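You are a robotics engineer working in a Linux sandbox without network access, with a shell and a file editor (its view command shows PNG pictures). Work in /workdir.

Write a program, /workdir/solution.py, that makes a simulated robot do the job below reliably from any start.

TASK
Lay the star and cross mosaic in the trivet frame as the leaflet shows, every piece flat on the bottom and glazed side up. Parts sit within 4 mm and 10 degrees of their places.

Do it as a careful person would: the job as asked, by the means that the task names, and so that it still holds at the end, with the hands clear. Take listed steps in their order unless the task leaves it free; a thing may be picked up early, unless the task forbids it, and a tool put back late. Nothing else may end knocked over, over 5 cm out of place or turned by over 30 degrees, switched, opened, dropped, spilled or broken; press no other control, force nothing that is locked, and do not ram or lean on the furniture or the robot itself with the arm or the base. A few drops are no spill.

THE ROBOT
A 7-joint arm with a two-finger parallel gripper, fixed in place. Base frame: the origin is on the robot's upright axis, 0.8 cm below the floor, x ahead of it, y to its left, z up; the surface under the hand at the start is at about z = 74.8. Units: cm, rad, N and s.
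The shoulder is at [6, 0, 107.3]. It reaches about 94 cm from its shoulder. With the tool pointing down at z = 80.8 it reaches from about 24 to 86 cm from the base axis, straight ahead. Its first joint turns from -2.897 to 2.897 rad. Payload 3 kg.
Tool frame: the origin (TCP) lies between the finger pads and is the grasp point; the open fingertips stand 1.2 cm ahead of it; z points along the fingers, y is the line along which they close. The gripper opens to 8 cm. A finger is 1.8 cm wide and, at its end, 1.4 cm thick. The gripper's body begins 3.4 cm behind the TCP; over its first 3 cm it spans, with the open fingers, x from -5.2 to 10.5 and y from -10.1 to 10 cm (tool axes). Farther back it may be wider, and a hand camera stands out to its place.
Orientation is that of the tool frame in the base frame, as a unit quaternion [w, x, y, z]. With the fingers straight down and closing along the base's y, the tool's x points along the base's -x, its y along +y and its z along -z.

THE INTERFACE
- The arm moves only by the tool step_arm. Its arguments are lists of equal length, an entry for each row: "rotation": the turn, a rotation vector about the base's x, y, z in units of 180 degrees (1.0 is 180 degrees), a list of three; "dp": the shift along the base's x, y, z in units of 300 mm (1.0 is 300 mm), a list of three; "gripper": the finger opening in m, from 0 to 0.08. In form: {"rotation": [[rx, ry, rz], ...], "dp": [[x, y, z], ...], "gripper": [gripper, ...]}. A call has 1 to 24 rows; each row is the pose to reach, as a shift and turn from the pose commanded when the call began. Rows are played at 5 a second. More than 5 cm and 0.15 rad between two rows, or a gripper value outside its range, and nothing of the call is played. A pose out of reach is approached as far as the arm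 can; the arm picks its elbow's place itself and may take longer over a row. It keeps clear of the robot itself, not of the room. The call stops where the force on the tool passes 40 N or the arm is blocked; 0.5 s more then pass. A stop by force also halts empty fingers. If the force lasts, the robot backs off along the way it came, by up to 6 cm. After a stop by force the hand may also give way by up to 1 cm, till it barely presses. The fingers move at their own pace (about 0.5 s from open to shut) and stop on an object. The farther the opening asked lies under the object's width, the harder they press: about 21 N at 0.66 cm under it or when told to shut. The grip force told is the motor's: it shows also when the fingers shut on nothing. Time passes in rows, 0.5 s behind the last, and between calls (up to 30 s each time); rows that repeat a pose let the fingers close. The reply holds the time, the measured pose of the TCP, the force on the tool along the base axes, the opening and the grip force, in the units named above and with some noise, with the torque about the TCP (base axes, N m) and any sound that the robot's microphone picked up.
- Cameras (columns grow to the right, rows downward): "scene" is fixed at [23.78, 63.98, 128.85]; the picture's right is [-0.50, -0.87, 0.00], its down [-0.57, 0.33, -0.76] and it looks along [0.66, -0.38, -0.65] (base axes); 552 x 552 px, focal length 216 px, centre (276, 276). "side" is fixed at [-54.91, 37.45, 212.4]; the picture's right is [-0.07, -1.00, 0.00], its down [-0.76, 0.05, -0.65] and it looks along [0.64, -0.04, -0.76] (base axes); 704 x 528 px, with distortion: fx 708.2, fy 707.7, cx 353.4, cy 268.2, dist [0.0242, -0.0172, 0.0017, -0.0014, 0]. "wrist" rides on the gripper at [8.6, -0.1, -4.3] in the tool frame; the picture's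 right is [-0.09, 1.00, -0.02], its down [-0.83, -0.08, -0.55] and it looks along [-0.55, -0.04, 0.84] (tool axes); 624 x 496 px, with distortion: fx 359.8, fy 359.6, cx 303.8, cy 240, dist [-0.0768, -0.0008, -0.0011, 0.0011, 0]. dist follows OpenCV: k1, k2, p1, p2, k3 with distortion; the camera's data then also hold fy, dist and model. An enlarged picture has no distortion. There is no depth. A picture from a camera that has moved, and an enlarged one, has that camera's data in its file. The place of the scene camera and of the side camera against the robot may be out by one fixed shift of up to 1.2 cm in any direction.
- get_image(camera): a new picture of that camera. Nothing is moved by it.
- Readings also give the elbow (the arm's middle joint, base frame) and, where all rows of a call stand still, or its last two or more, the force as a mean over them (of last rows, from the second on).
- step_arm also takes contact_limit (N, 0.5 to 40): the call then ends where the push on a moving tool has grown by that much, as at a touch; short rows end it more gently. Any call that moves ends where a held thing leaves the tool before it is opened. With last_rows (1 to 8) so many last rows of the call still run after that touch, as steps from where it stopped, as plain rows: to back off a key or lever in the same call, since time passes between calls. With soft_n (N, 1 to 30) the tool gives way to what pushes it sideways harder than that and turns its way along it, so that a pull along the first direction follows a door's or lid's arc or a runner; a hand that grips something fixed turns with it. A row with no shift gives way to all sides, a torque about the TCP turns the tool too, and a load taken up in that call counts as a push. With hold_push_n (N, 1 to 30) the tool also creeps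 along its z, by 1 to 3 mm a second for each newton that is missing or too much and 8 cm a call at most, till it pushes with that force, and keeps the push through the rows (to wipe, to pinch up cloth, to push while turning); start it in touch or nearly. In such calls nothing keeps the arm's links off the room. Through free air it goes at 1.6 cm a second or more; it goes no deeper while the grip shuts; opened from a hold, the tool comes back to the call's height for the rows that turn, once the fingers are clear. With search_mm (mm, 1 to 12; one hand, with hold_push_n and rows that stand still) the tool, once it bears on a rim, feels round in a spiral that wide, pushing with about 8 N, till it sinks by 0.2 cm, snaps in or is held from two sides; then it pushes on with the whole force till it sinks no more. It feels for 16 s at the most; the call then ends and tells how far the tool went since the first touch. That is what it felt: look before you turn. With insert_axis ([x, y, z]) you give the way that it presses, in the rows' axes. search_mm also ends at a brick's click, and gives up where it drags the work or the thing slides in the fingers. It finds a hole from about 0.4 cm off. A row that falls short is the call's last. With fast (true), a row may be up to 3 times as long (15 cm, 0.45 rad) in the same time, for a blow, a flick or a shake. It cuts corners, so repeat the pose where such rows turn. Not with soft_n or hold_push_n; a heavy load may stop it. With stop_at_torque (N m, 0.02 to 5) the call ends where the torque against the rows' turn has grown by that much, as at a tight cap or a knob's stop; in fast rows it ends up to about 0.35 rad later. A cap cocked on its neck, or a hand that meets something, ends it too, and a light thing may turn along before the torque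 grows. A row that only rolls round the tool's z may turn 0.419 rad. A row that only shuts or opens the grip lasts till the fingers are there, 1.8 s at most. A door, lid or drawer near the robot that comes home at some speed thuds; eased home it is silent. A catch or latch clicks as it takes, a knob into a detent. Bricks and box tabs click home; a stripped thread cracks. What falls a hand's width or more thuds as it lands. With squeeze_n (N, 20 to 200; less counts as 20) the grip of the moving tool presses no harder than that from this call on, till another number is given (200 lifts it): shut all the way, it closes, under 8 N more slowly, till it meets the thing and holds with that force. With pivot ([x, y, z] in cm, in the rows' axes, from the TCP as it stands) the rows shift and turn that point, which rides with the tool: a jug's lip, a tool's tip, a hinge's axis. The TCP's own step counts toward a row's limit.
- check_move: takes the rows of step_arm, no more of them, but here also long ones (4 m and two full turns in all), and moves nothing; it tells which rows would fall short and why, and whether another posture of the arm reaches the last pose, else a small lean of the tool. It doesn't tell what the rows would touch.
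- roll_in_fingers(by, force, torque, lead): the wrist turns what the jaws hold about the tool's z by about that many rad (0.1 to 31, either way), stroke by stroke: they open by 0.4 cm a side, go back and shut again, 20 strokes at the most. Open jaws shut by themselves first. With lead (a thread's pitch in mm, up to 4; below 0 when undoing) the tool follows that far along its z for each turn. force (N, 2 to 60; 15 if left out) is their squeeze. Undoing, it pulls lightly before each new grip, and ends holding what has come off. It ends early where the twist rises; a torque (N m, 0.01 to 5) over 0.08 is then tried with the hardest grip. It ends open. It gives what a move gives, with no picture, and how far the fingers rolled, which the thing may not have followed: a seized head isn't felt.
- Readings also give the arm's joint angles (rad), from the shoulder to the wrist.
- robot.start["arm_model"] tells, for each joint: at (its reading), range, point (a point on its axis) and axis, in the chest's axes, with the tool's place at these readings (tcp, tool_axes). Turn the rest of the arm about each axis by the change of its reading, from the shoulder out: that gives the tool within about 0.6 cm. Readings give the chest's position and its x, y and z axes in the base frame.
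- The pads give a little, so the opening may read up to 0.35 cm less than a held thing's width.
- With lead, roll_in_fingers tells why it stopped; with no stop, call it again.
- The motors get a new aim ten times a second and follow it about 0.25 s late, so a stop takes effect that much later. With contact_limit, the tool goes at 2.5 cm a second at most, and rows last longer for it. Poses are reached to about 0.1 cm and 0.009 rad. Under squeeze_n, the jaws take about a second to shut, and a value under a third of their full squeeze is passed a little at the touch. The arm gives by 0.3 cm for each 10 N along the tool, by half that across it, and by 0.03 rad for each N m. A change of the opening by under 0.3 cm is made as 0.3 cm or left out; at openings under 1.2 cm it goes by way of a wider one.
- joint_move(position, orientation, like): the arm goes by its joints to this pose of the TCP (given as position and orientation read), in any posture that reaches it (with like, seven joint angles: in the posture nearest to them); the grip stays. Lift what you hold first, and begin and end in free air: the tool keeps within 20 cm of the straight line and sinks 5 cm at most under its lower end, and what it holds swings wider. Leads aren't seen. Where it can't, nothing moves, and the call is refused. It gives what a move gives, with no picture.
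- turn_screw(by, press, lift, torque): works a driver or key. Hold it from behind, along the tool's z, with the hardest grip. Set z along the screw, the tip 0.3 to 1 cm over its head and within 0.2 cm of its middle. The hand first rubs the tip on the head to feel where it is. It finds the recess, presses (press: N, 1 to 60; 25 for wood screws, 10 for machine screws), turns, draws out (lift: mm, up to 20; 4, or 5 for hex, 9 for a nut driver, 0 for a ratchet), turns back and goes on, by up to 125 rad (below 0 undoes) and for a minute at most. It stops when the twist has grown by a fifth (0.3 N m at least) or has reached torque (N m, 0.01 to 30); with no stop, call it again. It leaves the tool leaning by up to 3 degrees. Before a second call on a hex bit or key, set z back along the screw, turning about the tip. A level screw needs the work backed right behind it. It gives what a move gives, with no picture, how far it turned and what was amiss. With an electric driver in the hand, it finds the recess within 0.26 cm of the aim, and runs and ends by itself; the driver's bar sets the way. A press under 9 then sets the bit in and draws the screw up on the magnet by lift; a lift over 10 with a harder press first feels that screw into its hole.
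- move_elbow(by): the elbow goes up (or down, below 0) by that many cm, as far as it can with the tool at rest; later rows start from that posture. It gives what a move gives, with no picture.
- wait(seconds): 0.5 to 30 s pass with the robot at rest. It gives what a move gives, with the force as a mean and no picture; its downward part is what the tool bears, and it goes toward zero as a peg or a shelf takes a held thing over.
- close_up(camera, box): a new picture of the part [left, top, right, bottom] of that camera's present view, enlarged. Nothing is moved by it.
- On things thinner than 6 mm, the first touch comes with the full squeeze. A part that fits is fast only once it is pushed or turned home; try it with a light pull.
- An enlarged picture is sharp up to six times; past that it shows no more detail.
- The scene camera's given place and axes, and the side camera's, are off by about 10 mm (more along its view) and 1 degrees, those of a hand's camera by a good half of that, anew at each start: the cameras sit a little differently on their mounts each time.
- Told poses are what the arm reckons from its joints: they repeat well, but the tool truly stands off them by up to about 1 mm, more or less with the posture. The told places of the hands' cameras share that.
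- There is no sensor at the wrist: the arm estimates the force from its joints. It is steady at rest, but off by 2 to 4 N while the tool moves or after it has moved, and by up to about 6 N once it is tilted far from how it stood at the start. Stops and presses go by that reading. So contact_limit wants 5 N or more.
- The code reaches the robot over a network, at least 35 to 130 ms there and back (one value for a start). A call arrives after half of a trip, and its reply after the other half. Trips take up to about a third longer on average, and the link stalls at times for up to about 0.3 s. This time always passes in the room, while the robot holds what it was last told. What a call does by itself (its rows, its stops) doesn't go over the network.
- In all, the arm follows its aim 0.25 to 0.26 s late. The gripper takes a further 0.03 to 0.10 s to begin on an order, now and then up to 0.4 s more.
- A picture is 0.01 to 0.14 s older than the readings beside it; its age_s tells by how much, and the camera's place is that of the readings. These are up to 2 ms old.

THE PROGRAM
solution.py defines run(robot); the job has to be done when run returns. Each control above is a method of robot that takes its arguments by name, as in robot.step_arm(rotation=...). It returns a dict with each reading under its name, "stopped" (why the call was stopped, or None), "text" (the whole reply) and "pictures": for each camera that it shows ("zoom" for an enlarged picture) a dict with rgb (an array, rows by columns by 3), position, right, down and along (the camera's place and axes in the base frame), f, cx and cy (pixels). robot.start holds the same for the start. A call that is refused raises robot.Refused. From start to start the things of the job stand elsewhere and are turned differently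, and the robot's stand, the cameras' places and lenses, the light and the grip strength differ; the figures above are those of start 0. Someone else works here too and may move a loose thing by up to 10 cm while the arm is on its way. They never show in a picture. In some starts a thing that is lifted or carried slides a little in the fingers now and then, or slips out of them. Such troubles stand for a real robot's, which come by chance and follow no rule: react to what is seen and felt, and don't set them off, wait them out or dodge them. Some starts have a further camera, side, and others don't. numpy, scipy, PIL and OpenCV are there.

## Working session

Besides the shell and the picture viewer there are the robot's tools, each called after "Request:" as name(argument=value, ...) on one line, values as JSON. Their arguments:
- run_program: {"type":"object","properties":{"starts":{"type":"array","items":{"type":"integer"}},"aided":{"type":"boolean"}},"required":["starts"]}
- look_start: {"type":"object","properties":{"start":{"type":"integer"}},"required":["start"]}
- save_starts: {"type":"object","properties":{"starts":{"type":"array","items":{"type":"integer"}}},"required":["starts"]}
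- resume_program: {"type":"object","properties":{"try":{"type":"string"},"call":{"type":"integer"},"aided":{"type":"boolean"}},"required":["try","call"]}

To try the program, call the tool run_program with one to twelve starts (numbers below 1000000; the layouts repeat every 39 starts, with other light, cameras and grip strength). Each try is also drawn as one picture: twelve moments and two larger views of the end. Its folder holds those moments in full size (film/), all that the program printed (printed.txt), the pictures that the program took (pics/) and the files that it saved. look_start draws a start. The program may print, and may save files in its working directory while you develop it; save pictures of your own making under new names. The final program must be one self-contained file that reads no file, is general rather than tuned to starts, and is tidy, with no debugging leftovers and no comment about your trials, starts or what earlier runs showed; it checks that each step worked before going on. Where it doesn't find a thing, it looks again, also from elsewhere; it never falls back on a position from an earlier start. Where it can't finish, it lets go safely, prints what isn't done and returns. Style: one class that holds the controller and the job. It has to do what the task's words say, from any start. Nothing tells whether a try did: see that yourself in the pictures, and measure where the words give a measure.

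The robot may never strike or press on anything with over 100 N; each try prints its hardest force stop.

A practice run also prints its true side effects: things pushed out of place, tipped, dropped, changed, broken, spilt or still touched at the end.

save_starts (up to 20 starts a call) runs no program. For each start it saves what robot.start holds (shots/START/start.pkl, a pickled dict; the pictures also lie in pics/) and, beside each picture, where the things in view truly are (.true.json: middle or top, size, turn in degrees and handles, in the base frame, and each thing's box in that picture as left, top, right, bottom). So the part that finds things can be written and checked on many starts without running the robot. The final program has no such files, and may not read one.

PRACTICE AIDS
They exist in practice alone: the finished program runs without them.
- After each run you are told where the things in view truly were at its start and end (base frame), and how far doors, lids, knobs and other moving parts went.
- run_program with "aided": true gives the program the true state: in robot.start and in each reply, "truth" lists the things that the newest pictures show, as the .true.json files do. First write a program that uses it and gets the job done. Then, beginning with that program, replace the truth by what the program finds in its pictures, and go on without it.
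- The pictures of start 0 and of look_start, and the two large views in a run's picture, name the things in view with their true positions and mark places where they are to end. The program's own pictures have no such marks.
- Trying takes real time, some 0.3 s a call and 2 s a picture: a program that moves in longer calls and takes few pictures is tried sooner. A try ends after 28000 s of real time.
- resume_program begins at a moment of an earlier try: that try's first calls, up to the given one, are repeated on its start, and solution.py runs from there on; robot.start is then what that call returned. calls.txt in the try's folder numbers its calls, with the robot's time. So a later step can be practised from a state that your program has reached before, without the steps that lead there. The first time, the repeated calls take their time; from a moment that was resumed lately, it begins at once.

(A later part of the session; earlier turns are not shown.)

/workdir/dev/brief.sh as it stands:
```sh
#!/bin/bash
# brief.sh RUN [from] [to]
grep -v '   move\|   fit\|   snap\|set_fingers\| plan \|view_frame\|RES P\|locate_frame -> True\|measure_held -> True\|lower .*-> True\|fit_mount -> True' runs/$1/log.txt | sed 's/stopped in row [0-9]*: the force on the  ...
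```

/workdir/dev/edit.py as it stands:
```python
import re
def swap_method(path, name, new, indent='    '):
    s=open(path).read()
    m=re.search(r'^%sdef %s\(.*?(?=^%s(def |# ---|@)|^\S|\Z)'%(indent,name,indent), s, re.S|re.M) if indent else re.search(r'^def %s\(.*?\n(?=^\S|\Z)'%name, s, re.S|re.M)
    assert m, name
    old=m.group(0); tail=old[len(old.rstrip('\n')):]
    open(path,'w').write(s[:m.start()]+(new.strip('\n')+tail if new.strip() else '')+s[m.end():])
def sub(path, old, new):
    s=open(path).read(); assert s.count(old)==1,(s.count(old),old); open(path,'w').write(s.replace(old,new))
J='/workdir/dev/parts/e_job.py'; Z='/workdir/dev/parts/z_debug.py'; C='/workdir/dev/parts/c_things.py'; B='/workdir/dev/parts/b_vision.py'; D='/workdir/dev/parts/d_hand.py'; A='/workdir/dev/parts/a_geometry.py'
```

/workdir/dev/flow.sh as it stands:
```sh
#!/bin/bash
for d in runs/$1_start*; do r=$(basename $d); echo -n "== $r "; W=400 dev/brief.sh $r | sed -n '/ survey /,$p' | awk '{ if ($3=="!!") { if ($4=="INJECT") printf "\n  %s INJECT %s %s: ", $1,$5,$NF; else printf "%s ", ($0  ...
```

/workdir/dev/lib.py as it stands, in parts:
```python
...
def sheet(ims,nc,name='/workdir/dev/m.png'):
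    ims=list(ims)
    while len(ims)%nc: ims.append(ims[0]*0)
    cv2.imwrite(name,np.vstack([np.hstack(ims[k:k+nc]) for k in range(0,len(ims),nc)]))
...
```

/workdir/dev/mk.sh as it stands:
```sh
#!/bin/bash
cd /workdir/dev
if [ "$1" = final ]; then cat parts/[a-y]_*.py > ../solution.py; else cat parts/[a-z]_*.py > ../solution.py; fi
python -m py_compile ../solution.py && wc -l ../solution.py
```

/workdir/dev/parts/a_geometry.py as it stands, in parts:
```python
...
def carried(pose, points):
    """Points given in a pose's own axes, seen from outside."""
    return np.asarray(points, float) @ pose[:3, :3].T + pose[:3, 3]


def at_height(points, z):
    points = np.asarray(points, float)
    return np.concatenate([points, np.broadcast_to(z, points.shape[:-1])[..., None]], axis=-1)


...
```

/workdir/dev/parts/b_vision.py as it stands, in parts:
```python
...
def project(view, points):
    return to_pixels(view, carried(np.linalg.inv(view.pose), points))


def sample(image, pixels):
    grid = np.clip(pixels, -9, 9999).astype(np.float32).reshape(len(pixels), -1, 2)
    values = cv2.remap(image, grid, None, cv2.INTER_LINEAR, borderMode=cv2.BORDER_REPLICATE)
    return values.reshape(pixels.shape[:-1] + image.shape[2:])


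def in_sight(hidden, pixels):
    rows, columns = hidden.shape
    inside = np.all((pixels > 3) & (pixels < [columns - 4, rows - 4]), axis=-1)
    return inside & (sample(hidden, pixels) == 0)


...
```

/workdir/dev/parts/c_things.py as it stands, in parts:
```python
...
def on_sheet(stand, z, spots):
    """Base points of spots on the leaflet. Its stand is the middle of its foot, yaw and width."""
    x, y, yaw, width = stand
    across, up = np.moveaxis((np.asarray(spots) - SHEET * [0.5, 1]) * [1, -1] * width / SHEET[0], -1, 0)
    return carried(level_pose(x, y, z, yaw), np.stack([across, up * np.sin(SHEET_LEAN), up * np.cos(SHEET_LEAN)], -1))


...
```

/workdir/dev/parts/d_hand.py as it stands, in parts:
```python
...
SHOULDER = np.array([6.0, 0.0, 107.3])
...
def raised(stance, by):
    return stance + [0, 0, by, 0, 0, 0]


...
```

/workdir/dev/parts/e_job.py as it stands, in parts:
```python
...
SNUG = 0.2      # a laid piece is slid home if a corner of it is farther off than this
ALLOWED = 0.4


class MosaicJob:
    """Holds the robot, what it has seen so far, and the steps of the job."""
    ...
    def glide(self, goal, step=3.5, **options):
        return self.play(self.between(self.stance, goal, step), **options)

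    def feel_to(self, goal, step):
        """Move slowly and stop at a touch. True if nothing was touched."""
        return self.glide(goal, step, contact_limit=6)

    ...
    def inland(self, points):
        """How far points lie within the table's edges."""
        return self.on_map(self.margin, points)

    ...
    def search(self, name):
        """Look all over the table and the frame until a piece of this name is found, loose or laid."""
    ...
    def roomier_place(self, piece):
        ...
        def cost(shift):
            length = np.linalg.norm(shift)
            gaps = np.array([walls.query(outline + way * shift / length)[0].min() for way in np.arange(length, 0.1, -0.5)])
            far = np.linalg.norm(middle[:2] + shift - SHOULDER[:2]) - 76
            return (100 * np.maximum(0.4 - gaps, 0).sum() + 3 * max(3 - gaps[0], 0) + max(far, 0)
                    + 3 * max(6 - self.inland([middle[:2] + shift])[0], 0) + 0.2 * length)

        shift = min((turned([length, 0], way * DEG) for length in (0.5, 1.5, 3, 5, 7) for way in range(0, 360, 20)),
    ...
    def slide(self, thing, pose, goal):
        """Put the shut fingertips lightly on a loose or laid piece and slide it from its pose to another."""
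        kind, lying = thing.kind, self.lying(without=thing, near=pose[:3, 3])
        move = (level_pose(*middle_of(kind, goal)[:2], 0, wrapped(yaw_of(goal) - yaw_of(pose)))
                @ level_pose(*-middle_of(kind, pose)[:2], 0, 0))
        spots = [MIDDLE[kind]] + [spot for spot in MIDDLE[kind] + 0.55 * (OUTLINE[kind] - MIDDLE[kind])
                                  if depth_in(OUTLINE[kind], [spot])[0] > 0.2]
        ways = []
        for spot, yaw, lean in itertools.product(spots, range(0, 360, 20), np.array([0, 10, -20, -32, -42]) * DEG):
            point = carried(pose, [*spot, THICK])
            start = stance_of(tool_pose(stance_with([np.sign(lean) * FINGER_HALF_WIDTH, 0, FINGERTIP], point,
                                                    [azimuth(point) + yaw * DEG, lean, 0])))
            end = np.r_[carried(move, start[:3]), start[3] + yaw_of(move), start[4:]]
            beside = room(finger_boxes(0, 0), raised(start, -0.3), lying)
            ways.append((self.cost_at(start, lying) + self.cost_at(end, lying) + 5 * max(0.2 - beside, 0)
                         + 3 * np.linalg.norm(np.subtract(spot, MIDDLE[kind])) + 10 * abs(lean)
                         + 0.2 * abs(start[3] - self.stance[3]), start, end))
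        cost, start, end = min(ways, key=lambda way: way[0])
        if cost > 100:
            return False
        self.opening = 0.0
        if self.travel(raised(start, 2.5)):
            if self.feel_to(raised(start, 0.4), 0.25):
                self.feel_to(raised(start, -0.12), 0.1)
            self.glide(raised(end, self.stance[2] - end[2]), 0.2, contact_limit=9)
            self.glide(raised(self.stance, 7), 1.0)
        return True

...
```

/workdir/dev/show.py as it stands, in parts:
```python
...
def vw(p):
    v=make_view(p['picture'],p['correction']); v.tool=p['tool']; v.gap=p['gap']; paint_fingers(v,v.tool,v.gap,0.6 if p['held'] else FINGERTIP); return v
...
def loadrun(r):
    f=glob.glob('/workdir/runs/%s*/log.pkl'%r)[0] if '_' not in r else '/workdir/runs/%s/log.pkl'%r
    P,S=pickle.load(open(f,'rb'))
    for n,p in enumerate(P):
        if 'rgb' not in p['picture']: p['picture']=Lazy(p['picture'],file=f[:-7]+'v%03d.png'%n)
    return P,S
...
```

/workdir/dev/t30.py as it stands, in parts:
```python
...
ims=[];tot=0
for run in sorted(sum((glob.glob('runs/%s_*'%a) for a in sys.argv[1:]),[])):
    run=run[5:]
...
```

Request:
run_program(starts=[64,69,70,71,72,73,74,75,76,77], aided=true)

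```text
start 64: the program ran to its end; ended at 601 s after 475 calls; force stops 0; side effects: none; picture: runs/033_start64/film.png
truly, at the start (base frame, cm): trivet frame middle [59.2, 11.3, 74.8], turned -33.0 degrees; corner piece middle [50.4, -4.8, 74.6], turned -54.0 degrees; edge piece middle [77.9, 9.9, 74.6], turned 20.0 degrees; star piece middle [49.1, 25.3, 74.6], turned 102.0 degrees; corner piece middle [39.0, 17.5, 74.6], turned -66.0 degrees; edge piece middle [42.4, 36.7, 74.6], turned -14.0 degrees; star piece middle [86.8, -7.7, 74.6], turned -48.0 degrees; corner piece middle [60.3, 38.3, 74.6], turned -16.0 degrees; edge piece middle [77.9, -5.5, 74.6], turned 94.0 degrees; star piece middle [58.9, 32.0, 74.6], turned 31.0 degrees; corner piece middle [67.8, -20.9, 74.6], turned -134.0 degrees; edge piece middle [62.8, -24.2, 74.6], turned 139.0 degrees; star piece middle [28.2, 39.2, 74.6], turned 109.0 degrees; cross piece middle [66.3, -11.2, 74.6], turned -103.0 degrees; number five tile middle [13.5, 45.2, 78.7], turned -52.0 degrees
truly, at the end (base frame, cm): trivet frame middle [59.2, 11.3, 74.8], turned -33.0 degrees; corner piece middle [59.7, 20.5, 75.4], turned -123.0 degrees; edge piece middle [64.8, 11.6, 75.4], turned 57.0 degrees; star piece middle [56.7, 13.2, 75.4], turned 102.0 degrees; corner piece middle [54.6, 12.8, 75.4], turned -33.0 degrees; edge piece middle [58.5, 10.1, 75.4], turned -33.0 degrees; star piece middle [61.9, 9.9, 75.4], turned -168.0 degrees; corner piece middle [62.3, 7.7, 75.4], turned 57.0 degrees; edge piece middle [57.2, 16.6, 75.4], turned -123.0 degrees; star piece middle [65.2, 15.0, 75.4], turned -78.0 degrees; corner piece middle [67.3, 15.6, 75.4], turned 147.0 degrees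; edge piece middle [63.5, 18.0, 75.4], turned 147.0 degrees; star piece middle [60.0, 18.3, 75.4], turned 102.0 degrees; cross piece middle [61.0, 14.1, 75.4], turned 147.0 degrees; leaflet middle [85.8, 27.9, 86.8], turned -56.0 degrees
All pieces lie flat, at most 1.3 mm off their places.
worst mm/dz/deg [2.  0.4 0. ]
cpu 30 pics 126 stops 1 MB 211

start 69: the program ran to its end; ended at 607 s after 525 calls; force stops 0; side effects: none; picture: runs/033_start69/film.png
truly, at the start (base frame, cm): trivet frame middle [59.6, 14.3, 74.2], turned -63.0 degrees; corner piece middle [80.1, 7.3, 74.0], turned -8.0 degrees; edge piece middle [40.2, 41.5, 74.0], turned -2.0 degrees; star piece middle [41.5, 23.4, 74.0], turned 158.0 degrees; corner piece middle [74.5, -10.0, 74.0], turned -24.0 degrees; edge piece middle [86.4, 0.0, 74.0], turned -145.0 degrees; star piece middle [63.1, -7.5, 74.0], turned -90.0 degrees; corner piece middle [33.6, 20.5, 74.0], turned 8.0 degrees; edge piece middle [73.8, 2.2, 74.0], turned -120.0 degrees; star piece middle [51.0, 39.7, 74.0], turned 63.0 degrees; corner piece middle [44.8, 29.8, 74.0], turned 100.0 degrees; edge piece middle [60.5, 32.5, 74.0], turned 66.0 degrees; star piece middle [57.9, 49.9, 74.0], turned 46.0 degrees; cross piece middle [70.8, -17.5, 74.0], turned 109.0 degrees; number five tile middle [20.4, 51.7, 78.5], turned -35.0 degrees; sprig tile middle [14.2, 56.1, 78.5], turned -35.0 degrees
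truly, at the end (base frame, cm): trivet frame middle [59.6, 14.3, 74.2], turned -63.0 degrees; corner piece middle [60.7, 9.7, 74.8], turned 27.0 degrees; edge piece middle [60.5, 19.9, 74.8], turned -152.0 degrees; star piece middle [58.4, 17.2, 74.8], turned 162.0 degrees; corner piece middle [68.8, 13.9, 74.8], turned 117.0 degrees; edge piece middle [66.6, 17.9, 74.8], turned 117.0 degrees; star piece middle [63.8, 20.0, 74.8], turned -108.0 degrees; corner piece middle [64.6, 22.3, 74.8], turned -153.0 degrees; edge piece middle [64.7, 11.7, 74.8], turned 28.0 degrees; star piece middle [66.6, 14.5, 74.8], turned -63.0 degrees; corner piece middle [56.3, 17.8, 74.8], turned -63.0 degrees; edge piece middle [58.4, 13.8, 74.8], turned -63.0 degrees; star piece middle [61.3, 11.8, 74.8], turned 72.0 degrees; cross piece middle [62.5, 15.8, 74.8], turned 27.0 degrees; leaflet middle [87.7, 36.5, 87.8], turned -50.0 degrees
All pieces lie flat, at most 1.9 mm off their places.
worst mm/dz/deg [2.3 0.4 1. ]
cpu 34 pics 156 stops 2 MB 214

start 70: the program ran to its end; ended at 575 s after 469 calls; force stops 0; side effects: none; picture: runs/033_start70/film.png
truly, at the start (base frame, cm): trivet frame middle [52.5, -24.9, 75.6], turned -86.0 degrees; corner piece middle [38.9, -19.0, 75.4], turned -63.0 degrees; edge piece middle [37.0, -4.4, 75.4], turned -137.0 degrees; star piece middle [68.9, -39.4, 75.4], turned -177.0 degrees; corner piece middle [44.5, 7.6, 75.4], turned 36.0 degrees; edge piece middle [46.6, -6.1, 75.4], turned 132.0 degrees; star piece middle [63.5, -12.3, 75.4], turned 82.0 degrees; corner piece middle [34.4, -16.8, 75.4], turned 49.0 degrees; edge piece middle [69.6, -8.3, 75.4], turned -21.0 degrees; star piece middle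 [50.5, -61.2, 75.4], turned -29.0 degrees; corner piece middle [61.1, -53.6, 75.4], turned -117.0 degrees; edge piece middle [55.9, -51.4, 75.4], turned 26.0 degrees; star piece middle [41.7, -9.1, 75.4], turned -82.0 degrees; cross piece middle [54.2, -40.3, 75.4], turned -85.0 degrees; leaflet middle [89.2, -27.1, 88.2], turned -84.0 degrees
truly, at the end (base frame, cm): trivet frame middle [52.5, -24.9, 75.6], turned -86.0 degrees; corner piece middle [50.9, -20.5, 76.2], turned -86.0 degrees; edge piece middle [55.5, -20.2, 76.2], turned -176.0 degrees; star piece middle [58.8, -27.5, 76.2], turned -86.0 degrees; corner piece middle [51.4, -29.5, 76.2], turned 3.0 degrees; edge piece middle [60.1, -24.5, 76.2], turned 94.0 degrees; star piece middle [52.9, -27.8, 76.2], turned 4.0 degrees; corner piece middle [60.3, -28.8, 76.2], turned 94.0 degrees; edge piece middle [56.0, -29.2, 76.2], turned 4.0 degrees; star piece middle [52.5, -22.0, 76.2], turned -86.0 degrees; corner piece middle [59.9, -20.1, 76.2], turned -177.0 degrees; edge piece middle [51.2, -25.0, 76.2], turned -86.0 degrees; star piece middle [58.5, -21.6, 76.2], turned -132.0 degrees; cross piece middle [55.8, -24.8, 76.2], turned -177.0 degrees; leaflet middle [89.2, -27.1, 88.2], turned -84.0 degrees
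All pieces lie flat, at most 2.0 mm off their places.
worst mm/dz/deg [2.3 0.1 1. ]
cpu 29 pics 126 stops 1 MB 212

start 71: the program ran to its end; ended at 614 s after 496 calls; force stops 0; side effects: none; picture: runs/033_start71/film.png
truly, at the start (base frame, cm): trivet frame middle [62.5, 22.4, 74.8], turned -43.0 degrees; corner piece middle [77.6, -3.3, 74.6], turned 15.0 degrees; edge piece middle [75.7, 2.5, 74.6], turned -24.0 degrees; star piece middle [57.0, 41.1, 74.6], turned 28.0 degrees; corner piece middle [74.5, -18.1, 74.6], turned -90.0 degrees; edge piece middle [49.6, 46.2, 74.6], turned -106.0 degrees; star piece middle [59.9, 0.2, 74.6], turned -140.0 degrees; corner piece middle [78.8, 20.2, 74.6], turned 101.0 degrees; edge piece middle [33.2, 22.7, 74.6], turned 107.0 degrees; star piece middle [34.7, 50.5, 74.6], turned 129.0 degrees; corner piece middle [75.1, 14.4, 74.6], turned 175.0 degrees; edge piece middle [92.3, 2.4, 74.6], turned -169.0 degrees; star piece middle [39.3, 39.9, 74.6], turned 108.0 degrees; cross piece middle [31.2, 36.6, 74.6], turned 92.0 degrees; number five tile middle [11.1, 47.9, 78.7], turned -43.0 degrees; sprig tile middle [5.8, 52.8, 78.7], turned -43.0 degrees
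truly, at the end (base frame, cm): trivet frame middle [62.6, 22.4, 74.8], turned -43.0 degrees; corner piece middle [65.1, 18.1, 75.4], turned 48.0 degrees; edge piece middle [61.3, 28.4, 75.4], turned -133.0 degrees; star piece middle [60.4, 24.8, 75.4], turned 2.0 degrees; corner piece middle [58.0, 24.8, 75.4], turned -43.0 degrees; edge piece middle [61.7, 21.4, 75.4], turned -43.0 degrees; star piece middle [64.8, 29.6, 75.4], turned -178.0 degrees; corner piece middle [64.7, 32.0, 75.4], turned -133.0 degrees; edge piece middle [68.5, 21.6, 75.4], turned 47.0 degrees; star piece middle [69.6, 25.0, 75.4], turned 137.0 degrees; corner piece middle [72.0, 25.3, 75.4], turned 137.0 degrees; edge piece middle [68.3, 28.6, 75.4], turned 137.0 degrees; star piece middle [65.1, 20.4, 75.4], turned 92.0 degrees; cross piece middle [64.9, 25.0, 75.4], turned 47.0 degrees; leaflet middle [82.5, 45.3, 86.9], turned -52.0 degrees
All pieces lie flat, at most 1.4 mm off their places.
worst mm/dz/deg [2.  0.3 1. ]
cpu 31 pics 130 stops 1 MB 210

start 72: the program ran to its end; ended at 651 s after 522 calls; force stops 0; side effects: none; picture: runs/033_start72/film.png
truly, at the start (base frame, cm): trivet frame middle [61.2, 18.3, 75.5], turned -32.0 degrees; corner piece middle [54.2, 53.0, 75.3], turned -13.0 degrees; edge piece middle [79.7, -3.0, 75.3], turned -159.0 degrees; star piece middle [46.3, 10.4, 75.3], turned -48.0 degrees; corner piece middle [77.0, -16.1, 75.3], turned -43.0 degrees; edge piece middle [33.9, 31.4, 75.3], turned 174.0 degrees; star piece middle [67.4, -6.9, 75.3], turned -169.0 degrees; corner piece middle [46.4, 21.6, 75.3], turned 14.0 degrees; edge piece middle [45.4, 41.3, 75.3], turned -114.0 degrees; star piece middle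 [59.6, 39.3, 75.3], turned 166.0 degrees; corner piece middle [84.0, 15.4, 75.3], turned -67.0 degrees; edge piece middle [68.4, 5.4, 75.3], turned -157.0 degrees; star piece middle [75.8, 29.1, 75.3], turned -56.0 degrees; cross piece middle [35.8, 19.6, 75.3], turned 162.0 degrees
truly, at the end (base frame, cm): trivet frame middle [61.2, 18.3, 75.5], turned -32.0 degrees; corner piece middle [61.6, 28.1, 76.1], turned -122.0 degrees; edge piece middle [60.5, 17.2, 76.1], turned -32.0 degrees; star piece middle [67.6, 22.3, 76.1], turned -77.0 degrees; corner piece middle [64.7, 14.5, 76.1], turned 57.0 degrees; edge piece middle [65.7, 25.5, 76.1], turned 148.0 degrees; star piece middle [64.1, 16.8, 76.1], turned -78.0 degrees; corner piece middle [56.4, 19.9, 76.1], turned -33.0 degrees; edge piece middle [67.2, 18.8, 76.1], turned 58.0 degrees; star piece middle [58.7, 20.3, 76.1], turned -167.0 degrees; corner piece middle [69.8, 23.0, 76.1], turned 147.0 degrees; edge piece middle [59.0, 24.0, 76.1], turned -122.0 degrees; star piece middle [62.0, 25.7, 76.1], turned -77.0 degrees; cross piece middle [63.1, 21.3, 76.1], turned 148.0 degrees; leaflet middle [84.8, 43.8, 88.5], turned -38.0 degrees
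All pieces lie flat, at most 1.8 mm off their places.
worst mm/dz/deg [2.  0.2 1. ]
cpu 33 pics 135 stops 2 MB 215

start 73: the program ran to its end; ended at 655 s after 528 calls; force stops 0; side effects: none; picture: runs/033_start73/film.png
truly, at the start (base frame, cm): trivet frame middle [59.1, 24.9, 74.0], turned -56.0 degrees; corner piece middle [77.7, 29.2, 73.8], turned 115.0 degrees; edge piece middle [31.4, 43.9, 73.8], turned -159.0 degrees; star piece middle [90.9, 14.1, 73.8], turned 69.0 degrees; corner piece middle [52.0, 48.8, 73.8], turned 179.0 degrees; edge piece middle [51.3, 37.0, 73.8], turned -131.0 degrees; star piece middle [46.3, 62.5, 73.8], turned 149.0 degrees; corner piece middle [72.3, 5.8, 73.8], turned -130.0 degrees; edge piece middle [61.1, 4.2, 73.8], turned -15.0 degrees; star piece middle [69.7, 37.5, 73.8], turned 147.0 degrees; corner piece middle [83.2, -2.2, 73.8], turned 166.0 degrees; edge piece middle [34.9, 24.7, 73.8], turned 118.0 degrees; star piece middle [49.1, 10.0, 73.8], turned -63.0 degrees; cross piece middle [43.5, 29.7, 73.8], turned 14.0 degrees
truly, at the end (base frame, cm): trivet frame middle [59.1, 24.9, 74.0], turned -56.0 degrees; corner piece middle [63.4, 33.6, 74.6], turned -146.0 degrees; edge piece middle [66.0, 29.6, 74.6], turned 123.0 degrees; star piece middle [66.4, 26.0, 74.6], turned -57.0 degrees; corner piece middle [68.7, 25.5, 74.6], turned 124.0 degrees; edge piece middle [59.3, 30.9, 74.6], turned -147.0 degrees; star piece middle [62.9, 31.3, 74.6], turned 33.0 degrees; corner piece middle [55.3, 28.2, 74.6], turned -57.0 degrees; edge piece middle [64.7, 22.8, 74.6], turned 33.0 degrees; star piece middle [57.6, 27.8, 74.6], turned 169.0 degrees; corner piece middle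 [60.6, 20.1, 74.6], turned 34.0 degrees; edge piece middle [58.0, 24.2, 74.6], turned -57.0 degrees; star piece middle [61.1, 22.4, 74.6], turned 168.0 degrees; cross piece middle [62.0, 26.9, 74.6], turned 124.0 degrees; leaflet middle [86.8, 44.4, 86.9], turned -48.0 degrees
All pieces lie flat, at most 1.0 mm off their places.
worst mm/dz/deg [1.2 0.1 1. ]
cpu 32 pics 134 stops 2 MB 214

start 74: the program ran to its end; ended at 609 s after 485 calls; force stops 0; side effects: none; picture: runs/033_start74/film.png
truly, at the start (base frame, cm): trivet frame middle [51.8, 23.7, 74.3], turned -42.0 degrees; corner piece middle [24.2, 35.3, 74.1], turned -12.0 degrees; edge piece middle [80.8, 13.7, 74.1], turned -113.0 degrees; star piece middle [33.7, 28.0, 74.1], turned 86.0 degrees; corner piece middle [48.1, 38.7, 74.1], turned 78.0 degrees; edge piece middle [34.1, 14.6, 74.1], turned 61.0 degrees; star piece middle [56.2, 58.0, 74.1], turned -14.0 degrees; corner piece middle [36.0, 38.6, 74.1], turned 43.0 degrees; edge piece middle [59.3, -1.2, 74.1], turned 175.0 degrees; star piece middle [71.4, 0.2, 74.1], turned 4.0 degrees; corner piece middle [37.7, 45.4, 74.1], turned 24.0 degrees; edge piece middle [70.4, 12.4, 74.1], turned -158.0 degrees; star piece middle [64.2, 34.7, 74.1], turned 72.0 degrees; cross piece middle [59.4, -11.3, 74.1], turned 148.0 degrees; number five tile middle [2.0, 57.3, 77.9], turned -46.0 degrees; thumb nut middle [17.7, 68.5, 74.1], turned -34.0 degrees
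truly, at the end (base frame, cm): trivet frame middle [51.8, 23.7, 74.3], turned -42.0 degrees; corner piece middle [47.3, 25.9, 74.8], turned -42.0 degrees; edge piece middle [50.6, 29.3, 74.8], turned -132.0 degrees; star piece middle [58.4, 26.4, 74.8], turned 138.0 degrees; corner piece middle [60.7, 26.6, 74.8], turned 138.0 degrees; edge piece middle [57.3, 29.7, 74.8], turned 138.0 degrees; star piece middle [53.8, 30.6, 74.8], turned -43.0 degrees; corner piece middle [53.8, 32.8, 74.8], turned -132.0 degrees; edge piece middle [50.9, 22.7, 74.8], turned -42.0 degrees; star piece middle [49.6, 26.0, 74.8], turned -87.0 degrees; corner piece middle [54.4, 19.4, 74.8], turned 48.0 degrees; edge piece middle [57.6, 23.0, 74.8], turned 48.0 degrees; star piece middle [54.3, 21.7, 74.8], turned 48.0 degrees; cross piece middle [54.1, 26.2, 74.8], turned -132.0 degrees; leaflet middle [84.9, 35.2, 86.1], turned -46.0 degrees
All pieces lie flat, at most 1.2 mm off their places.
worst mm/dz/deg [2.  0.7 1. ]
cpu 30 pics 129 stops 1 MB 210

start 75: the program ran to its end; ended at 604 s after 499 calls; force stops 0; side effects: none; picture: runs/033_start75/film.png
truly, at the start (base frame, cm): trivet frame middle [64.3, 32.5, 74.7], turned 69.0 degrees; corner piece middle [38.1, 47.0, 74.5], turned 66.0 degrees; edge piece middle [29.9, 39.6, 74.5], turned 125.0 degrees; star piece middle [43.9, 54.9, 74.5], turned -144.0 degrees; corner piece middle [69.9, 2.3, 74.5], turned -136.0 degrees; edge piece middle [58.7, 68.0, 74.5], turned 77.0 degrees; star piece middle [48.8, 21.4, 74.5], turned 127.0 degrees; corner piece middle [52.9, 48.5, 74.5], turned 147.0 degrees; edge piece middle [75.1, 7.6, 74.5], turned -178.0 degrees; star piece middle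 [39.3, 66.8, 74.5], turned -124.0 degrees; corner piece middle [62.3, 16.2, 74.5], turned 84.0 degrees; edge piece middle [46.2, 36.2, 74.5], turned -23.0 degrees; star piece middle [82.8, 16.8, 74.5], turned -78.0 degrees; cross piece middle [55.3, 15.6, 74.5], turned 12.0 degrees; number five tile middle [11.9, 57.9, 78.4], turned -46.0 degrees; sprig tile middle [7.0, 62.9, 78.4], turned -46.0 degrees
truly, at the end (base frame, cm): trivet frame middle [64.3, 32.5, 74.7], turned 69.0 degrees; corner piece middle [54.6, 30.9, 75.3], turned -21.0 degrees; edge piece middle [56.3, 35.5, 75.3], turned -111.0 degrees; star piece middle [62.8, 29.5, 75.3], turned -66.0 degrees; corner piece middle [67.2, 36.5, 75.3], turned 158.0 degrees; edge piece middle [62.6, 38.3, 75.3], turned 159.0 degrees; star piece middle [65.1, 35.6, 75.3], turned -156.0 degrees; corner piece middle [63.7, 27.4, 75.3], turned 70.0 degrees; edge piece middle [65.6, 32.0, 75.3], turned 69.0 degrees; star piece middle [59.1, 37.9, 75.3], turned -66.0 degrees; corner piece middle [58.1, 40.1, 75.3], turned -111.0 degrees; edge piece middle [59.2, 29.2, 75.3], turned -21.0 degrees; star piece middle [56.8, 31.9, 75.3], turned -111.0 degrees; cross piece middle [61.0, 33.8, 75.3], turned -21.0 degrees; leaflet middle [84.4, 55.6, 87.1], turned -38.0 degrees
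All pieces lie flat, at most 1.3 mm off their places.
worst mm/dz/deg [1.8 0.1 1. ]
cpu 31 pics 129 stops 2 MB 211

start 76: the program ran to its end; ended at 706 s after 616 calls; force stops 0; side effects: none; picture: runs/033_start76/film.png
truly, at the start (base frame, cm): trivet frame middle [52.1, 24.3, 74.5], turned -38.0 degrees; corner piece middle [13.8, 44.9, 74.3], turned 162.0 degrees; edge piece middle [47.8, 45.0, 74.3], turned 69.0 degrees; star piece middle [83.8, 12.2, 74.3], turned -170.0 degrees; corner piece middle [55.3, 0.0, 74.3], turned 179.0 degrees; edge piece middle [32.5, 36.4, 74.3], turned 100.0 degrees; star piece middle [22.5, 42.4, 74.3], turned -98.0 degrees; corner piece middle [29.2, 20.3, 74.3], turned -34.0 degrees; edge piece middle [57.8, 42.0, 74.3], turned 131.0 degrees; star piece middle [41.7, 50.7, 74.3], turned 6.0 degrees; corner piece middle [77.4, 0.9, 74.3], turned -102.0 degrees; edge piece middle [67.0, 8.9, 74.3], turned 31.0 degrees; star piece middle [43.7, 8.4, 74.3], turned 153.0 degrees; cross piece middle [76.0, 20.8, 74.3], turned -129.0 degrees; leaflet middle [76.7, 45.7, 86.6], turned -42.0 degrees
truly, at the end (base frame, cm): trivet frame middle [52.1, 24.3, 74.5], turned -38.0 degrees; corner piece middle [61.8, 28.2, 75.2], turned 142.0 degrees; edge piece middle [51.2, 23.2, 75.2], turned -38.0 degrees; star piece middle [49.6, 26.7, 75.2], turned -173.0 degrees; corner piece middle [47.1, 26.3, 75.2], turned -37.0 degrees; edge piece middle [58.6, 24.1, 75.2], turned 52.0 degrees; star piece middle [53.7, 32.3, 75.2], turned -128.0 degrees; corner piece middle [55.5, 20.0, 75.2], turned 52.0 degrees; edge piece middle [57.7, 31.5, 75.2], turned 142.0 degrees; star piece middle [59.3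, 27.8, 75.2], turned 7.0 degrees; corner piece middle [53.5, 34.6, 75.2], turned -128.0 degrees; edge piece middle [50.4, 30.5, 75.2], turned -128.0 degrees; star piece middle [55.0, 22.4, 75.2], turned -173.0 degrees; cross piece middle [54.5, 27.3, 75.2], turned 143.0 degrees; leaflet middle [76.7, 45.7, 86.6], turned -42.0 degrees
All pieces lie flat, at most 1.7 mm off their places.
worst mm/dz/deg [2.2 0.1 1. ]
cpu 42 pics 172 stops 7 MB 214

start 77: the program ran to its end; ended at 638 s after 554 calls; force stops 0; side effects: none; picture: runs/033_start77/film.png
truly, at the start (base frame, cm): trivet frame middle [65.7, 23.6, 75.7], turned -33.0 degrees; corner piece middle [59.4, 41.6, 75.5], turned 51.0 degrees; edge piece middle [40.2, 43.3, 75.5], turned 131.0 degrees; star piece middle [63.9, 48.6, 75.5], turned -148.0 degrees; corner piece middle [66.7, 11.4, 75.5], turned 51.0 degrees; edge piece middle [49.1, 24.4, 75.5], turned -87.0 degrees; star piece middle [63.7, 61.0, 75.5], turned -56.0 degrees; corner piece middle [55.9, 29.0, 75.5], turned -92.0 degrees; edge piece middle [31.8, 38.4, 75.5], turned 25.0 degrees; star piece middle [81.9, 21.6, 75.5], turned 100.0 degrees; corner piece middle [83.6, 3.1, 75.5], turned -9.0 degrees; edge piece middle [74.2, -5.3, 75.5], turned -12.0 degrees; star piece middle [81.7, 30.4, 75.5], turned -56.0 degrees; cross piece middle [49.4, 57.3, 75.5], turned 43.0 degrees; number five tile middle [18.9, 55.4, 79.5], turned -66.0 degrees; sprig tile middle [16.1, 61.8, 79.5], turned -66.0 degrees
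truly, at the end (base frame, cm): trivet frame middle [65.7, 23.6, 75.7], turned -33.0 degrees; corner piece middle [73.7, 27.9, 76.3], turned 147.0 degrees; edge piece middle [71.3, 24.0, 76.3], turned 58.0 degrees; star piece middle [71.7, 27.3, 76.3], turned -168.0 degrees; corner piece middle [68.8, 20.1, 76.3], turned 58.0 degrees; edge piece middle [63.6, 28.9, 76.3], turned -123.0 degrees; star piece middle [66.5, 30.7, 76.3], turned -122.0 degrees; corner piece middle [61.0, 25.0, 76.3], turned -33.0 degrees; edge piece middle [65.0, 22.6, 76.3], turned -33.0 degrees; star piece middle [63.3, 25.5, 76.3], turned 103.0 degrees; corner piece middle [66.1, 32.8, 76.3], turned -123.0 degrees; edge piece middle [70.0, 30.3, 76.3], turned 147.0 degrees; star piece middle [68.4, 22.2, 76.3], turned -32.0 degrees; cross piece middle [67.4, 26.4, 76.3], turned -32.0 degrees; leaflet middle [99.3, 39.3, 88.1], turned -50.0 degrees
All pieces lie flat, at most 1.3 mm off their places.
worst mm/dz/deg [2.8 0.7 1. ]
cpu 39 pics 185 stops 1 MB 215
```

```bash
cd /workdir && dev/flow.sh 033; ls runs/033_start64 | grep -v '^v[0-9]'; ls runs/033_start64/film
```

```text
== 033_start64 survey13 . . . slide . slide . . . . . . . . . review 
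== 033_start69 survey13 . . . slide . . . . . . . . take SLIPOUT lay-F look_for . inspect review . review 
== 033_start70 survey13 . slide . slide . . . . . . . . . . . review 
== 033_start71 survey13 . . . slide . slide . . . take put_down look_for . . . . . . review 
== 033_start72 survey13 . stop slide take-F look_for . slide . SHOVE locate_frame look_for take put_down look_for . . . . . . . . . . review 
== 033_start73 survey13 take-F look_for . slide . . . slide . . take stop lay . . take put_down look_for . . . . review 
== 033_start74 survey13 . slide . slide . slide . . . . . . . . . . review 
== 033_start75 survey13 . slide . . slide . take stop lay . . SHOVE look_for . . . . . . review 
== 033_start76 survey13 . . . roomier_place stop slide locate_frame look_for roomier_place stop slide locate_frame look_for roomier_place stop slide locate_frame look_for roomier_place stop slide locate_frame look_for SHOVE locate_frame look_for roomier_place stop slide locate_frame look_for SHOVE locate_frame look_for roomier_place stop slide locate_frame look_for SHOVE locate_frame look_for . slide . . . . . . . . . review slide review 
== 033_start77 survey12 . . . . . . . . . . . review search . inspect review . review 
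calls.txt
film
film.png
log.pkl
log.txt
pics
printed.txt
solution.py
00_0s.png
01_24s.png
02_62s.png
03_90s.png
04_115s.png
05_145s.png
06_204s.png
07_253s.png
08_316s.png
09_390s.png
10_534s.png
11_601s.png
```

```bash
cd /workdir && W=260 dev/brief.sh 033_start76 | grep 'roomier\|STOP' | cut -c1-215; python - <<'E'
exec(open('/workdir/dev/show.py').read())
P,S=loadrun('033_start76'); j=MosaicJob.__new__(MosaicJob); vars(j).update(S)
im=np.dstack([j.bare*120+ (j.margin>0)*60]*3).astype(np.uint8)
for p in j.standing: im[tuple(((p[:2]-j.grid[0,0])/0.5).round().astype(int)[::-1].clip(0,439))]=(0,0,255)
for p in [(13.8,44.9)]: cv2.circle(im,tuple(((np.array(p)-j.grid[0,0])/0.5).round().astype(int).tolist()),3,(0,255,0),-1)
im=cv2.resize(im[170:410,170:410][::-1],(496,496),interpolation=0)
cv2.imwrite('/workdir/dev/m.png',np.hstack([im,P[9]['picture']['rgb'][...,::-1]]))
E
```

```text
  38.4 c23 !! STOP S(54.45 27.31 74.74 y69.4 l0.0 r0.0) at S(54.46 27.31 75.70 y69.6 l-0.2 r-0.0) TOUCH [0.60, 0.50, 4.20] []
 177.5 c138 roomier_place <corner P(16.05 45.97 73.60 y162.7) glaze> -> P(16.43 46.29 73.60 y162.7)
 189.5 c144 !! STOP S(15.11 45.72 76.15 y198.4 l10.0 r0.0) at S(15.02 45.64 76.32 y198.4 l9.8 r0.0) TOUCH [0.60, 0.40, 4.30] []
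 198.3 c152 roomier_place <corner P(16.01 46.15 73.60 y163.0) glaze> -> P(16.39 46.47 73.60 y163.0)
 205.6 c156 !! STOP S(14.66 45.81 76.15 y178.5 l10.0 r0.0) at S(14.65 45.81 76.29 y178.4 l10.1 r-0.2) TOUCH [1.20, 0.00, 1.20] []
 214.6 c164 roomier_place <corner P(16.04 46.18 73.60 y162.9) glaze> -> P(16.42 46.50 73.60 y162.9)
 221.5 c168 !! STOP S(14.69 45.84 76.15 y178.5 l10.0 r-0.0) at S(14.66 45.83 76.28 y178.6 l9.8 r-0.1) TOUCH [1.00, 0.60, 1.90] []
 230.6 c176 roomier_place <corner P(16.05 46.17 73.60 y162.7) glaze> -> P(16.43 46.49 73.60 y162.7)
 237.8 c180 !! STOP S(14.70 45.83 76.15 y178.4 l10.0 r0.0) at S(14.71 45.83 76.29 y178.6 l10.1 r0.2) TOUCH [1.40, 0.00, 1.70] []
 246.7 c188 roomier_place <corner P(16.08 46.20 73.60 y162.8) glaze> -> P(16.46 46.53 73.60 y162.8)
 262.6 c200 roomier_place <corner P(16.49 46.56 73.60 y163.1) glaze> -> P(16.87 46.88 73.60 y163.1)
 270.6 c204 !! STOP S(15.31 46.64 76.15 y138.0 l10.0 r0.0) at S(15.32 46.61 76.29 y137.9 l10.1 r-0.2) TOUCH [2.50, 0.00, -0.10] []
 280.8 c213 roomier_place <corner P(16.58 46.62 73.60 y162.7) glaze> -> P(16.97 46.94 73.60 y162.7)
 297.7 c226 roomier_place <corner P(16.88 46.87 73.60 y162.9) glaze> -> P(17.26 47.19 73.60 y162.9)
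 304.9 c230 !! STOP S(16.20 46.51 76.01 y137.6 l0.0 r0.0) at S(16.16 46.60 76.14 y137.7 l-0.1 r0.2) TOUCH [0.90, 1.00, 1.90] []
 313.7 c238 roomier_place <corner P(16.89 46.85 73.60 y162.7) glaze> -> P(17.27 47.17 73.60 y162.7)
```

View /workdir/dev/m.png

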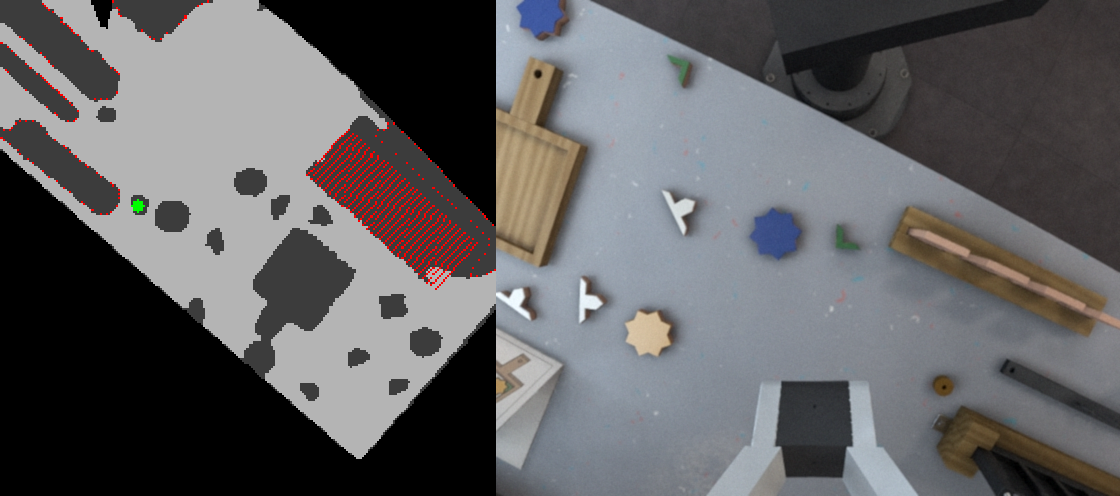

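```bash
cd /workdir && python - <<'E'
import glob,re
n=0;good=[]
for f in sorted(glob.glob('runs/02[289]*/log.txt')+glob.glob('runs/03*/log.txt')):
    L=open(f).read().split('\n')
    for i,l in enumerate(L):
        if ' slide <' in l and '0.80 y' in l:
            stop=[x for x in L[i-4:i] if 'STOP' in x]
            before=[x for x in L[max(0,i-60):i] if 'inspect '+l.split('<')[1].split(' P')[0] in x]
            after=[x for x in L[i:i+12] if 'inspect' in x]
            P=re.findall(r'P\((\S+) (\S+) ',l)[1:]; d=((float(P[0][0])-float(P[1][0]))**2+(float(P[0][1])-float(P[1][1]))**2)**.5
            F=[re.search(r' F (\[[^\]]*\])',x)[1] for x in L[i-3:i-1] if ' F [' in x]
            a=float(after[0].split()[-1]) if after else -1
            if stop: print(f[5:-8],l.split()[3],'%.2f'%d,'->',a,[ (re.findall(r'S\(\S+ \S+ (\S+)',s),re.findall(r'(\[[-\d., ]+\])',s)) for s in stop],F)
            else: good.append(a)
print(len(good),sorted(good)[-12:])
E
```

```text
022_start51 <corner 0.22 -> 0.22 [(['76.46', '76.62'], ['[-0.10, -0.60, -0.30]'])] ['[0.00, -0.40, -1.00]']
022_start51 <corner 0.34 -> 0.17 [(['76.45', '76.60'], ['[-0.20, -1.30, 1.30]'])] ['[0.10, -2.10, -1.30]']
022_start52 <corner 0.24 -> 0.16 [(['77.31', '77.42'], ['[-1.00, -0.70, 4.10]'])] ['[0.60, -0.60, -0.10]']
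022_start52 <corner 0.27 -> 0.37 [(['77.30', '77.40'], ['[-0.40, -0.70, 1.60]'])] ['[1.00, -0.30, -0.10]']
022_start53 <corner 0.22 -> 0.27 [(['76.79', '76.92'], ['[-1.60, -2.20, 1.20]'])] ['[-0.80, -1.50, 0.40]']
022_start55 <corner 0.35 -> 0.33 [(['77.89', '78.01'], ['[-1.50, -0.40, 0.00]'])] ['[-0.20, -1.20, 1.30]']
028_start67 <corner 0.23 -> 0.25 [(['77.99', '78.10'], ['[-1.10, 0.80, 2.10]'])] ['[-1.50, 0.30, 0.70]']
032_start30 <corner 0.21 -> 0.21 [(['76.37', '76.51'], ['[0.80, 1.90, 3.40]'])] ['[1.40, 1.70, 2.50]']
033_start72 <corner 0.23 -> 0.2 [(['77.81', '77.94'], ['[0.30, 2.10, 2.10]'])] ['[1.00, -0.10, 1.30]']
57 [0.09, 0.09, 0.1, 0.1, 0.11, 0.11, 0.11, 0.12, 0.12, 0.12, 0.13, 0.16]
```

```bash
cd /workdir && python - <<'E'
exec(open('dev/edit.py').read())
sub(J,'''            if self.feel_to(raised(start, 0.4), 0.25):
                self.feel_to(raised(start, -0.12), 0.1)
''','''            if not (self.feel_to(raised(start, 0.4), 0.25) and self.feel_to(raised(start, -PRESS), 0.1)):
                # After a stop the hand gives way until it barely presses.
                self.glide(raised(start, max(self.stance[2] - start[2], 0) - PRESS))
''')
sub(J,'''ALLOWED = 0.4
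''','''ALLOWED = 0.4   # how far off its place the task allows a piece to be
PRESS = 0.12    # aiming this far under a piece's top presses the fingertips on it with some 4 N
''')
sub(J,'''            far = np.linalg.norm(middle[:2] + shift - SHOULDER[:2]) - 76
            return (100 * np.maximum(0.4 - gaps, 0).sum() + 3 * max(3 - gaps[0], 0) + max(far, 0)
                    + 3 * max(6 - self.inland([middle[:2] + shift])[0], 0) + 0.2 * length)
''','''            spot = middle[:2] + shift
            far = np.linalg.norm(spot - SHOULDER[:2]) - 76
            hemmed = 13 - np.linalg.norm(self.standing[:, :2] - spot, axis=1).min()
            return (100 * np.maximum(0.4 - gaps, 0).sum() + 3 * max(3 - gaps[0], 0) + max(far, 0) + 0.7 * max(hemmed, 0)
                    + 3 * max(6 - self.inland([spot])[0], 0) + 0.2 * abs(length - 3))
''')
E
dev/mk.sh; W=200 dev/brief.sh 033_start77 | grep 'survey\|inspect\|search' | cut -c1-200;  W=200 dev/brief.sh 033_start69 | grep 'inspect' | cut -c1-200
cat > dev/colours.py <<'E'
# colours.py RUNPREFIX: the leaflet's last figure beside the finished mosaic, handle down
exec(open('/workdir/dev/show.py').read())
ims=[]
for run in sorted(sum((glob.glob('runs/%s_*'%a) for a in sys.argv[1:]),[])):
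    P,S=loadrun(run[5:]); best=None
    g=np.dstack(np.meshgrid(np.linspace(0,90,252),np.linspace(0,64,180))); pts=on_sheet(S['leaflet'],S['table'],g)
    p=max(P[:4],key=lambda p:in_sight(vw(p).hidden,project(vw(p),pts)).mean()); a=sample(p['picture']['rgb'],project(vw(p),pts))
    g=np.dstack(np.meshgrid(np.linspace(-8.5,8.5,130),np.linspace(8.5,-15,180))); pts=carried(S['frame'],at_height(g,2))
    p=[p for p in P if p['picture']['f']<500][-1]; b=sample(p['picture']['rgb'],project(vw(p),pts))
    im=np.hstack([a,b])[...,::-1].copy(); cv2.putText(im,run[14:],(255,172),0,0.6,(0,0,255),2); ims.append(im)
sheet(ims,4)
E
python dev/colours.py 033 032
```

```text
1721 ../solution.py
  74.2 c51 survey -> None 12 blblcococococrededededye [0.60, 0.62, 0.33] 1444
 517.0 c421 search yellow star -> None
 555.8 c451 inspect yellow star 10 [view122] RES None dz 0.00 FIT [ 3.34 -4.14  0.    0.    0.    0.03] [1.] [0.71] off 0
 546.1 c431 inspect yellow star 11 [view93] RES None dz 0.00 FIT [ 4.12 -3.21  0.    0.    0.   -0.03] [1.] [0.72] off 0
```

View /workdir/dev/m.png

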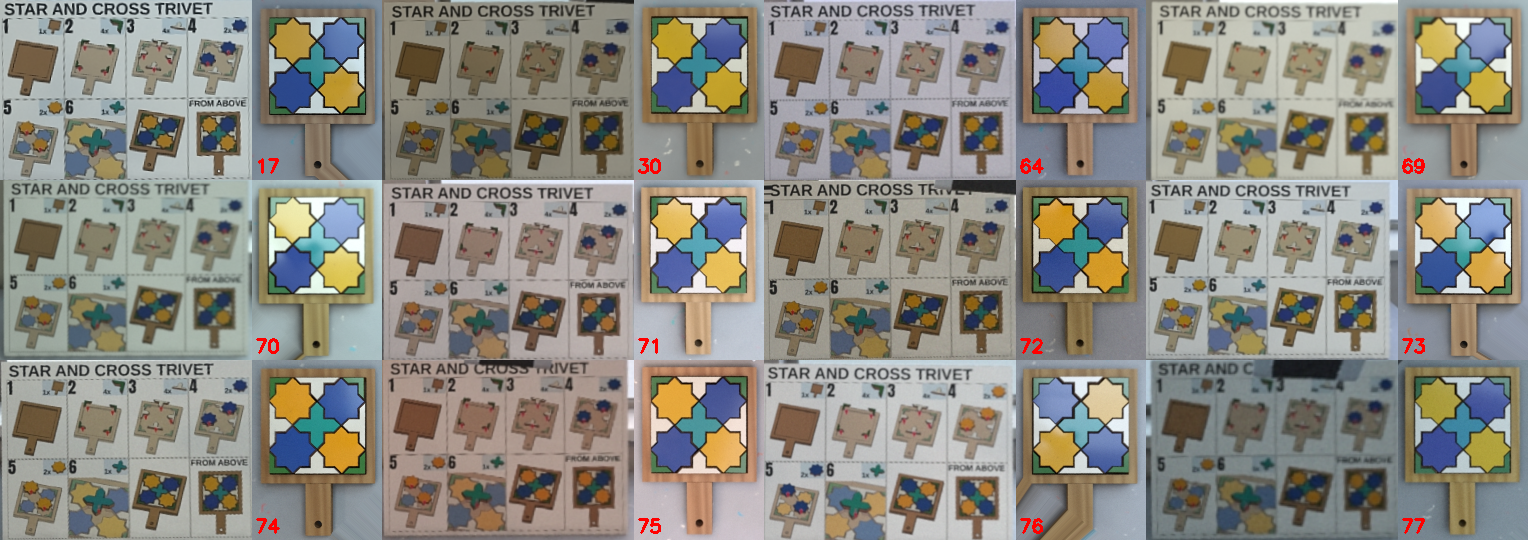

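```bash
cd /workdir && wc -l dev/parts/* solution.py && cat dev/mk.sh && cat dev/flow.sh
```

```text
   143 dev/parts/a_geometry.py
   212 dev/parts/b_vision.py
   190 dev/parts/c_things.py
   126 dev/parts/d_hand.py
   951 dev/parts/e_job.py
    99 dev/parts/z_debug.py
  1721 solution.py
  3442 total
#!/bin/bash
cd /workdir/dev
if [ "$1" = final ]; then cat parts/[a-y]_*.py > ../solution.py; else cat parts/[a-z]_*.py > ../solution.py; fi
python -m py_compile ../solution.py && wc -l ../solution.py
#!/bin/bash
for d in runs/$1_start*; do r=$(basename $d); echo -n "== $r "; W=400 dev/brief.sh $r | sed -n '/ survey /,$p' | awk '{ if ($3=="!!") { if ($4=="INJECT") printf "\n  %s INJECT %s %s: ", $1,$5,$NF; else printf "%s ", ($0 ~ /left the tool/ ? "SLIPOUT" : "stop") } else if ($3=="take"||$3=="lay"||$3=="lower") printf "%s%s ", $3, ($0 ~ /-> True/ ? "" : "-F"); else if ($3=="survey") printf "survey%s ", $6; else if ($3!="notice_tumbled" && $3!="resting_place" && $3!="SCORE" && $3!="note_mishap") printf "%s ", $3 }' | sed 's/take lay /. /g; s/review look_for/RL/g; s/roomier_place slide/SHOVE/g'; echo; done
```

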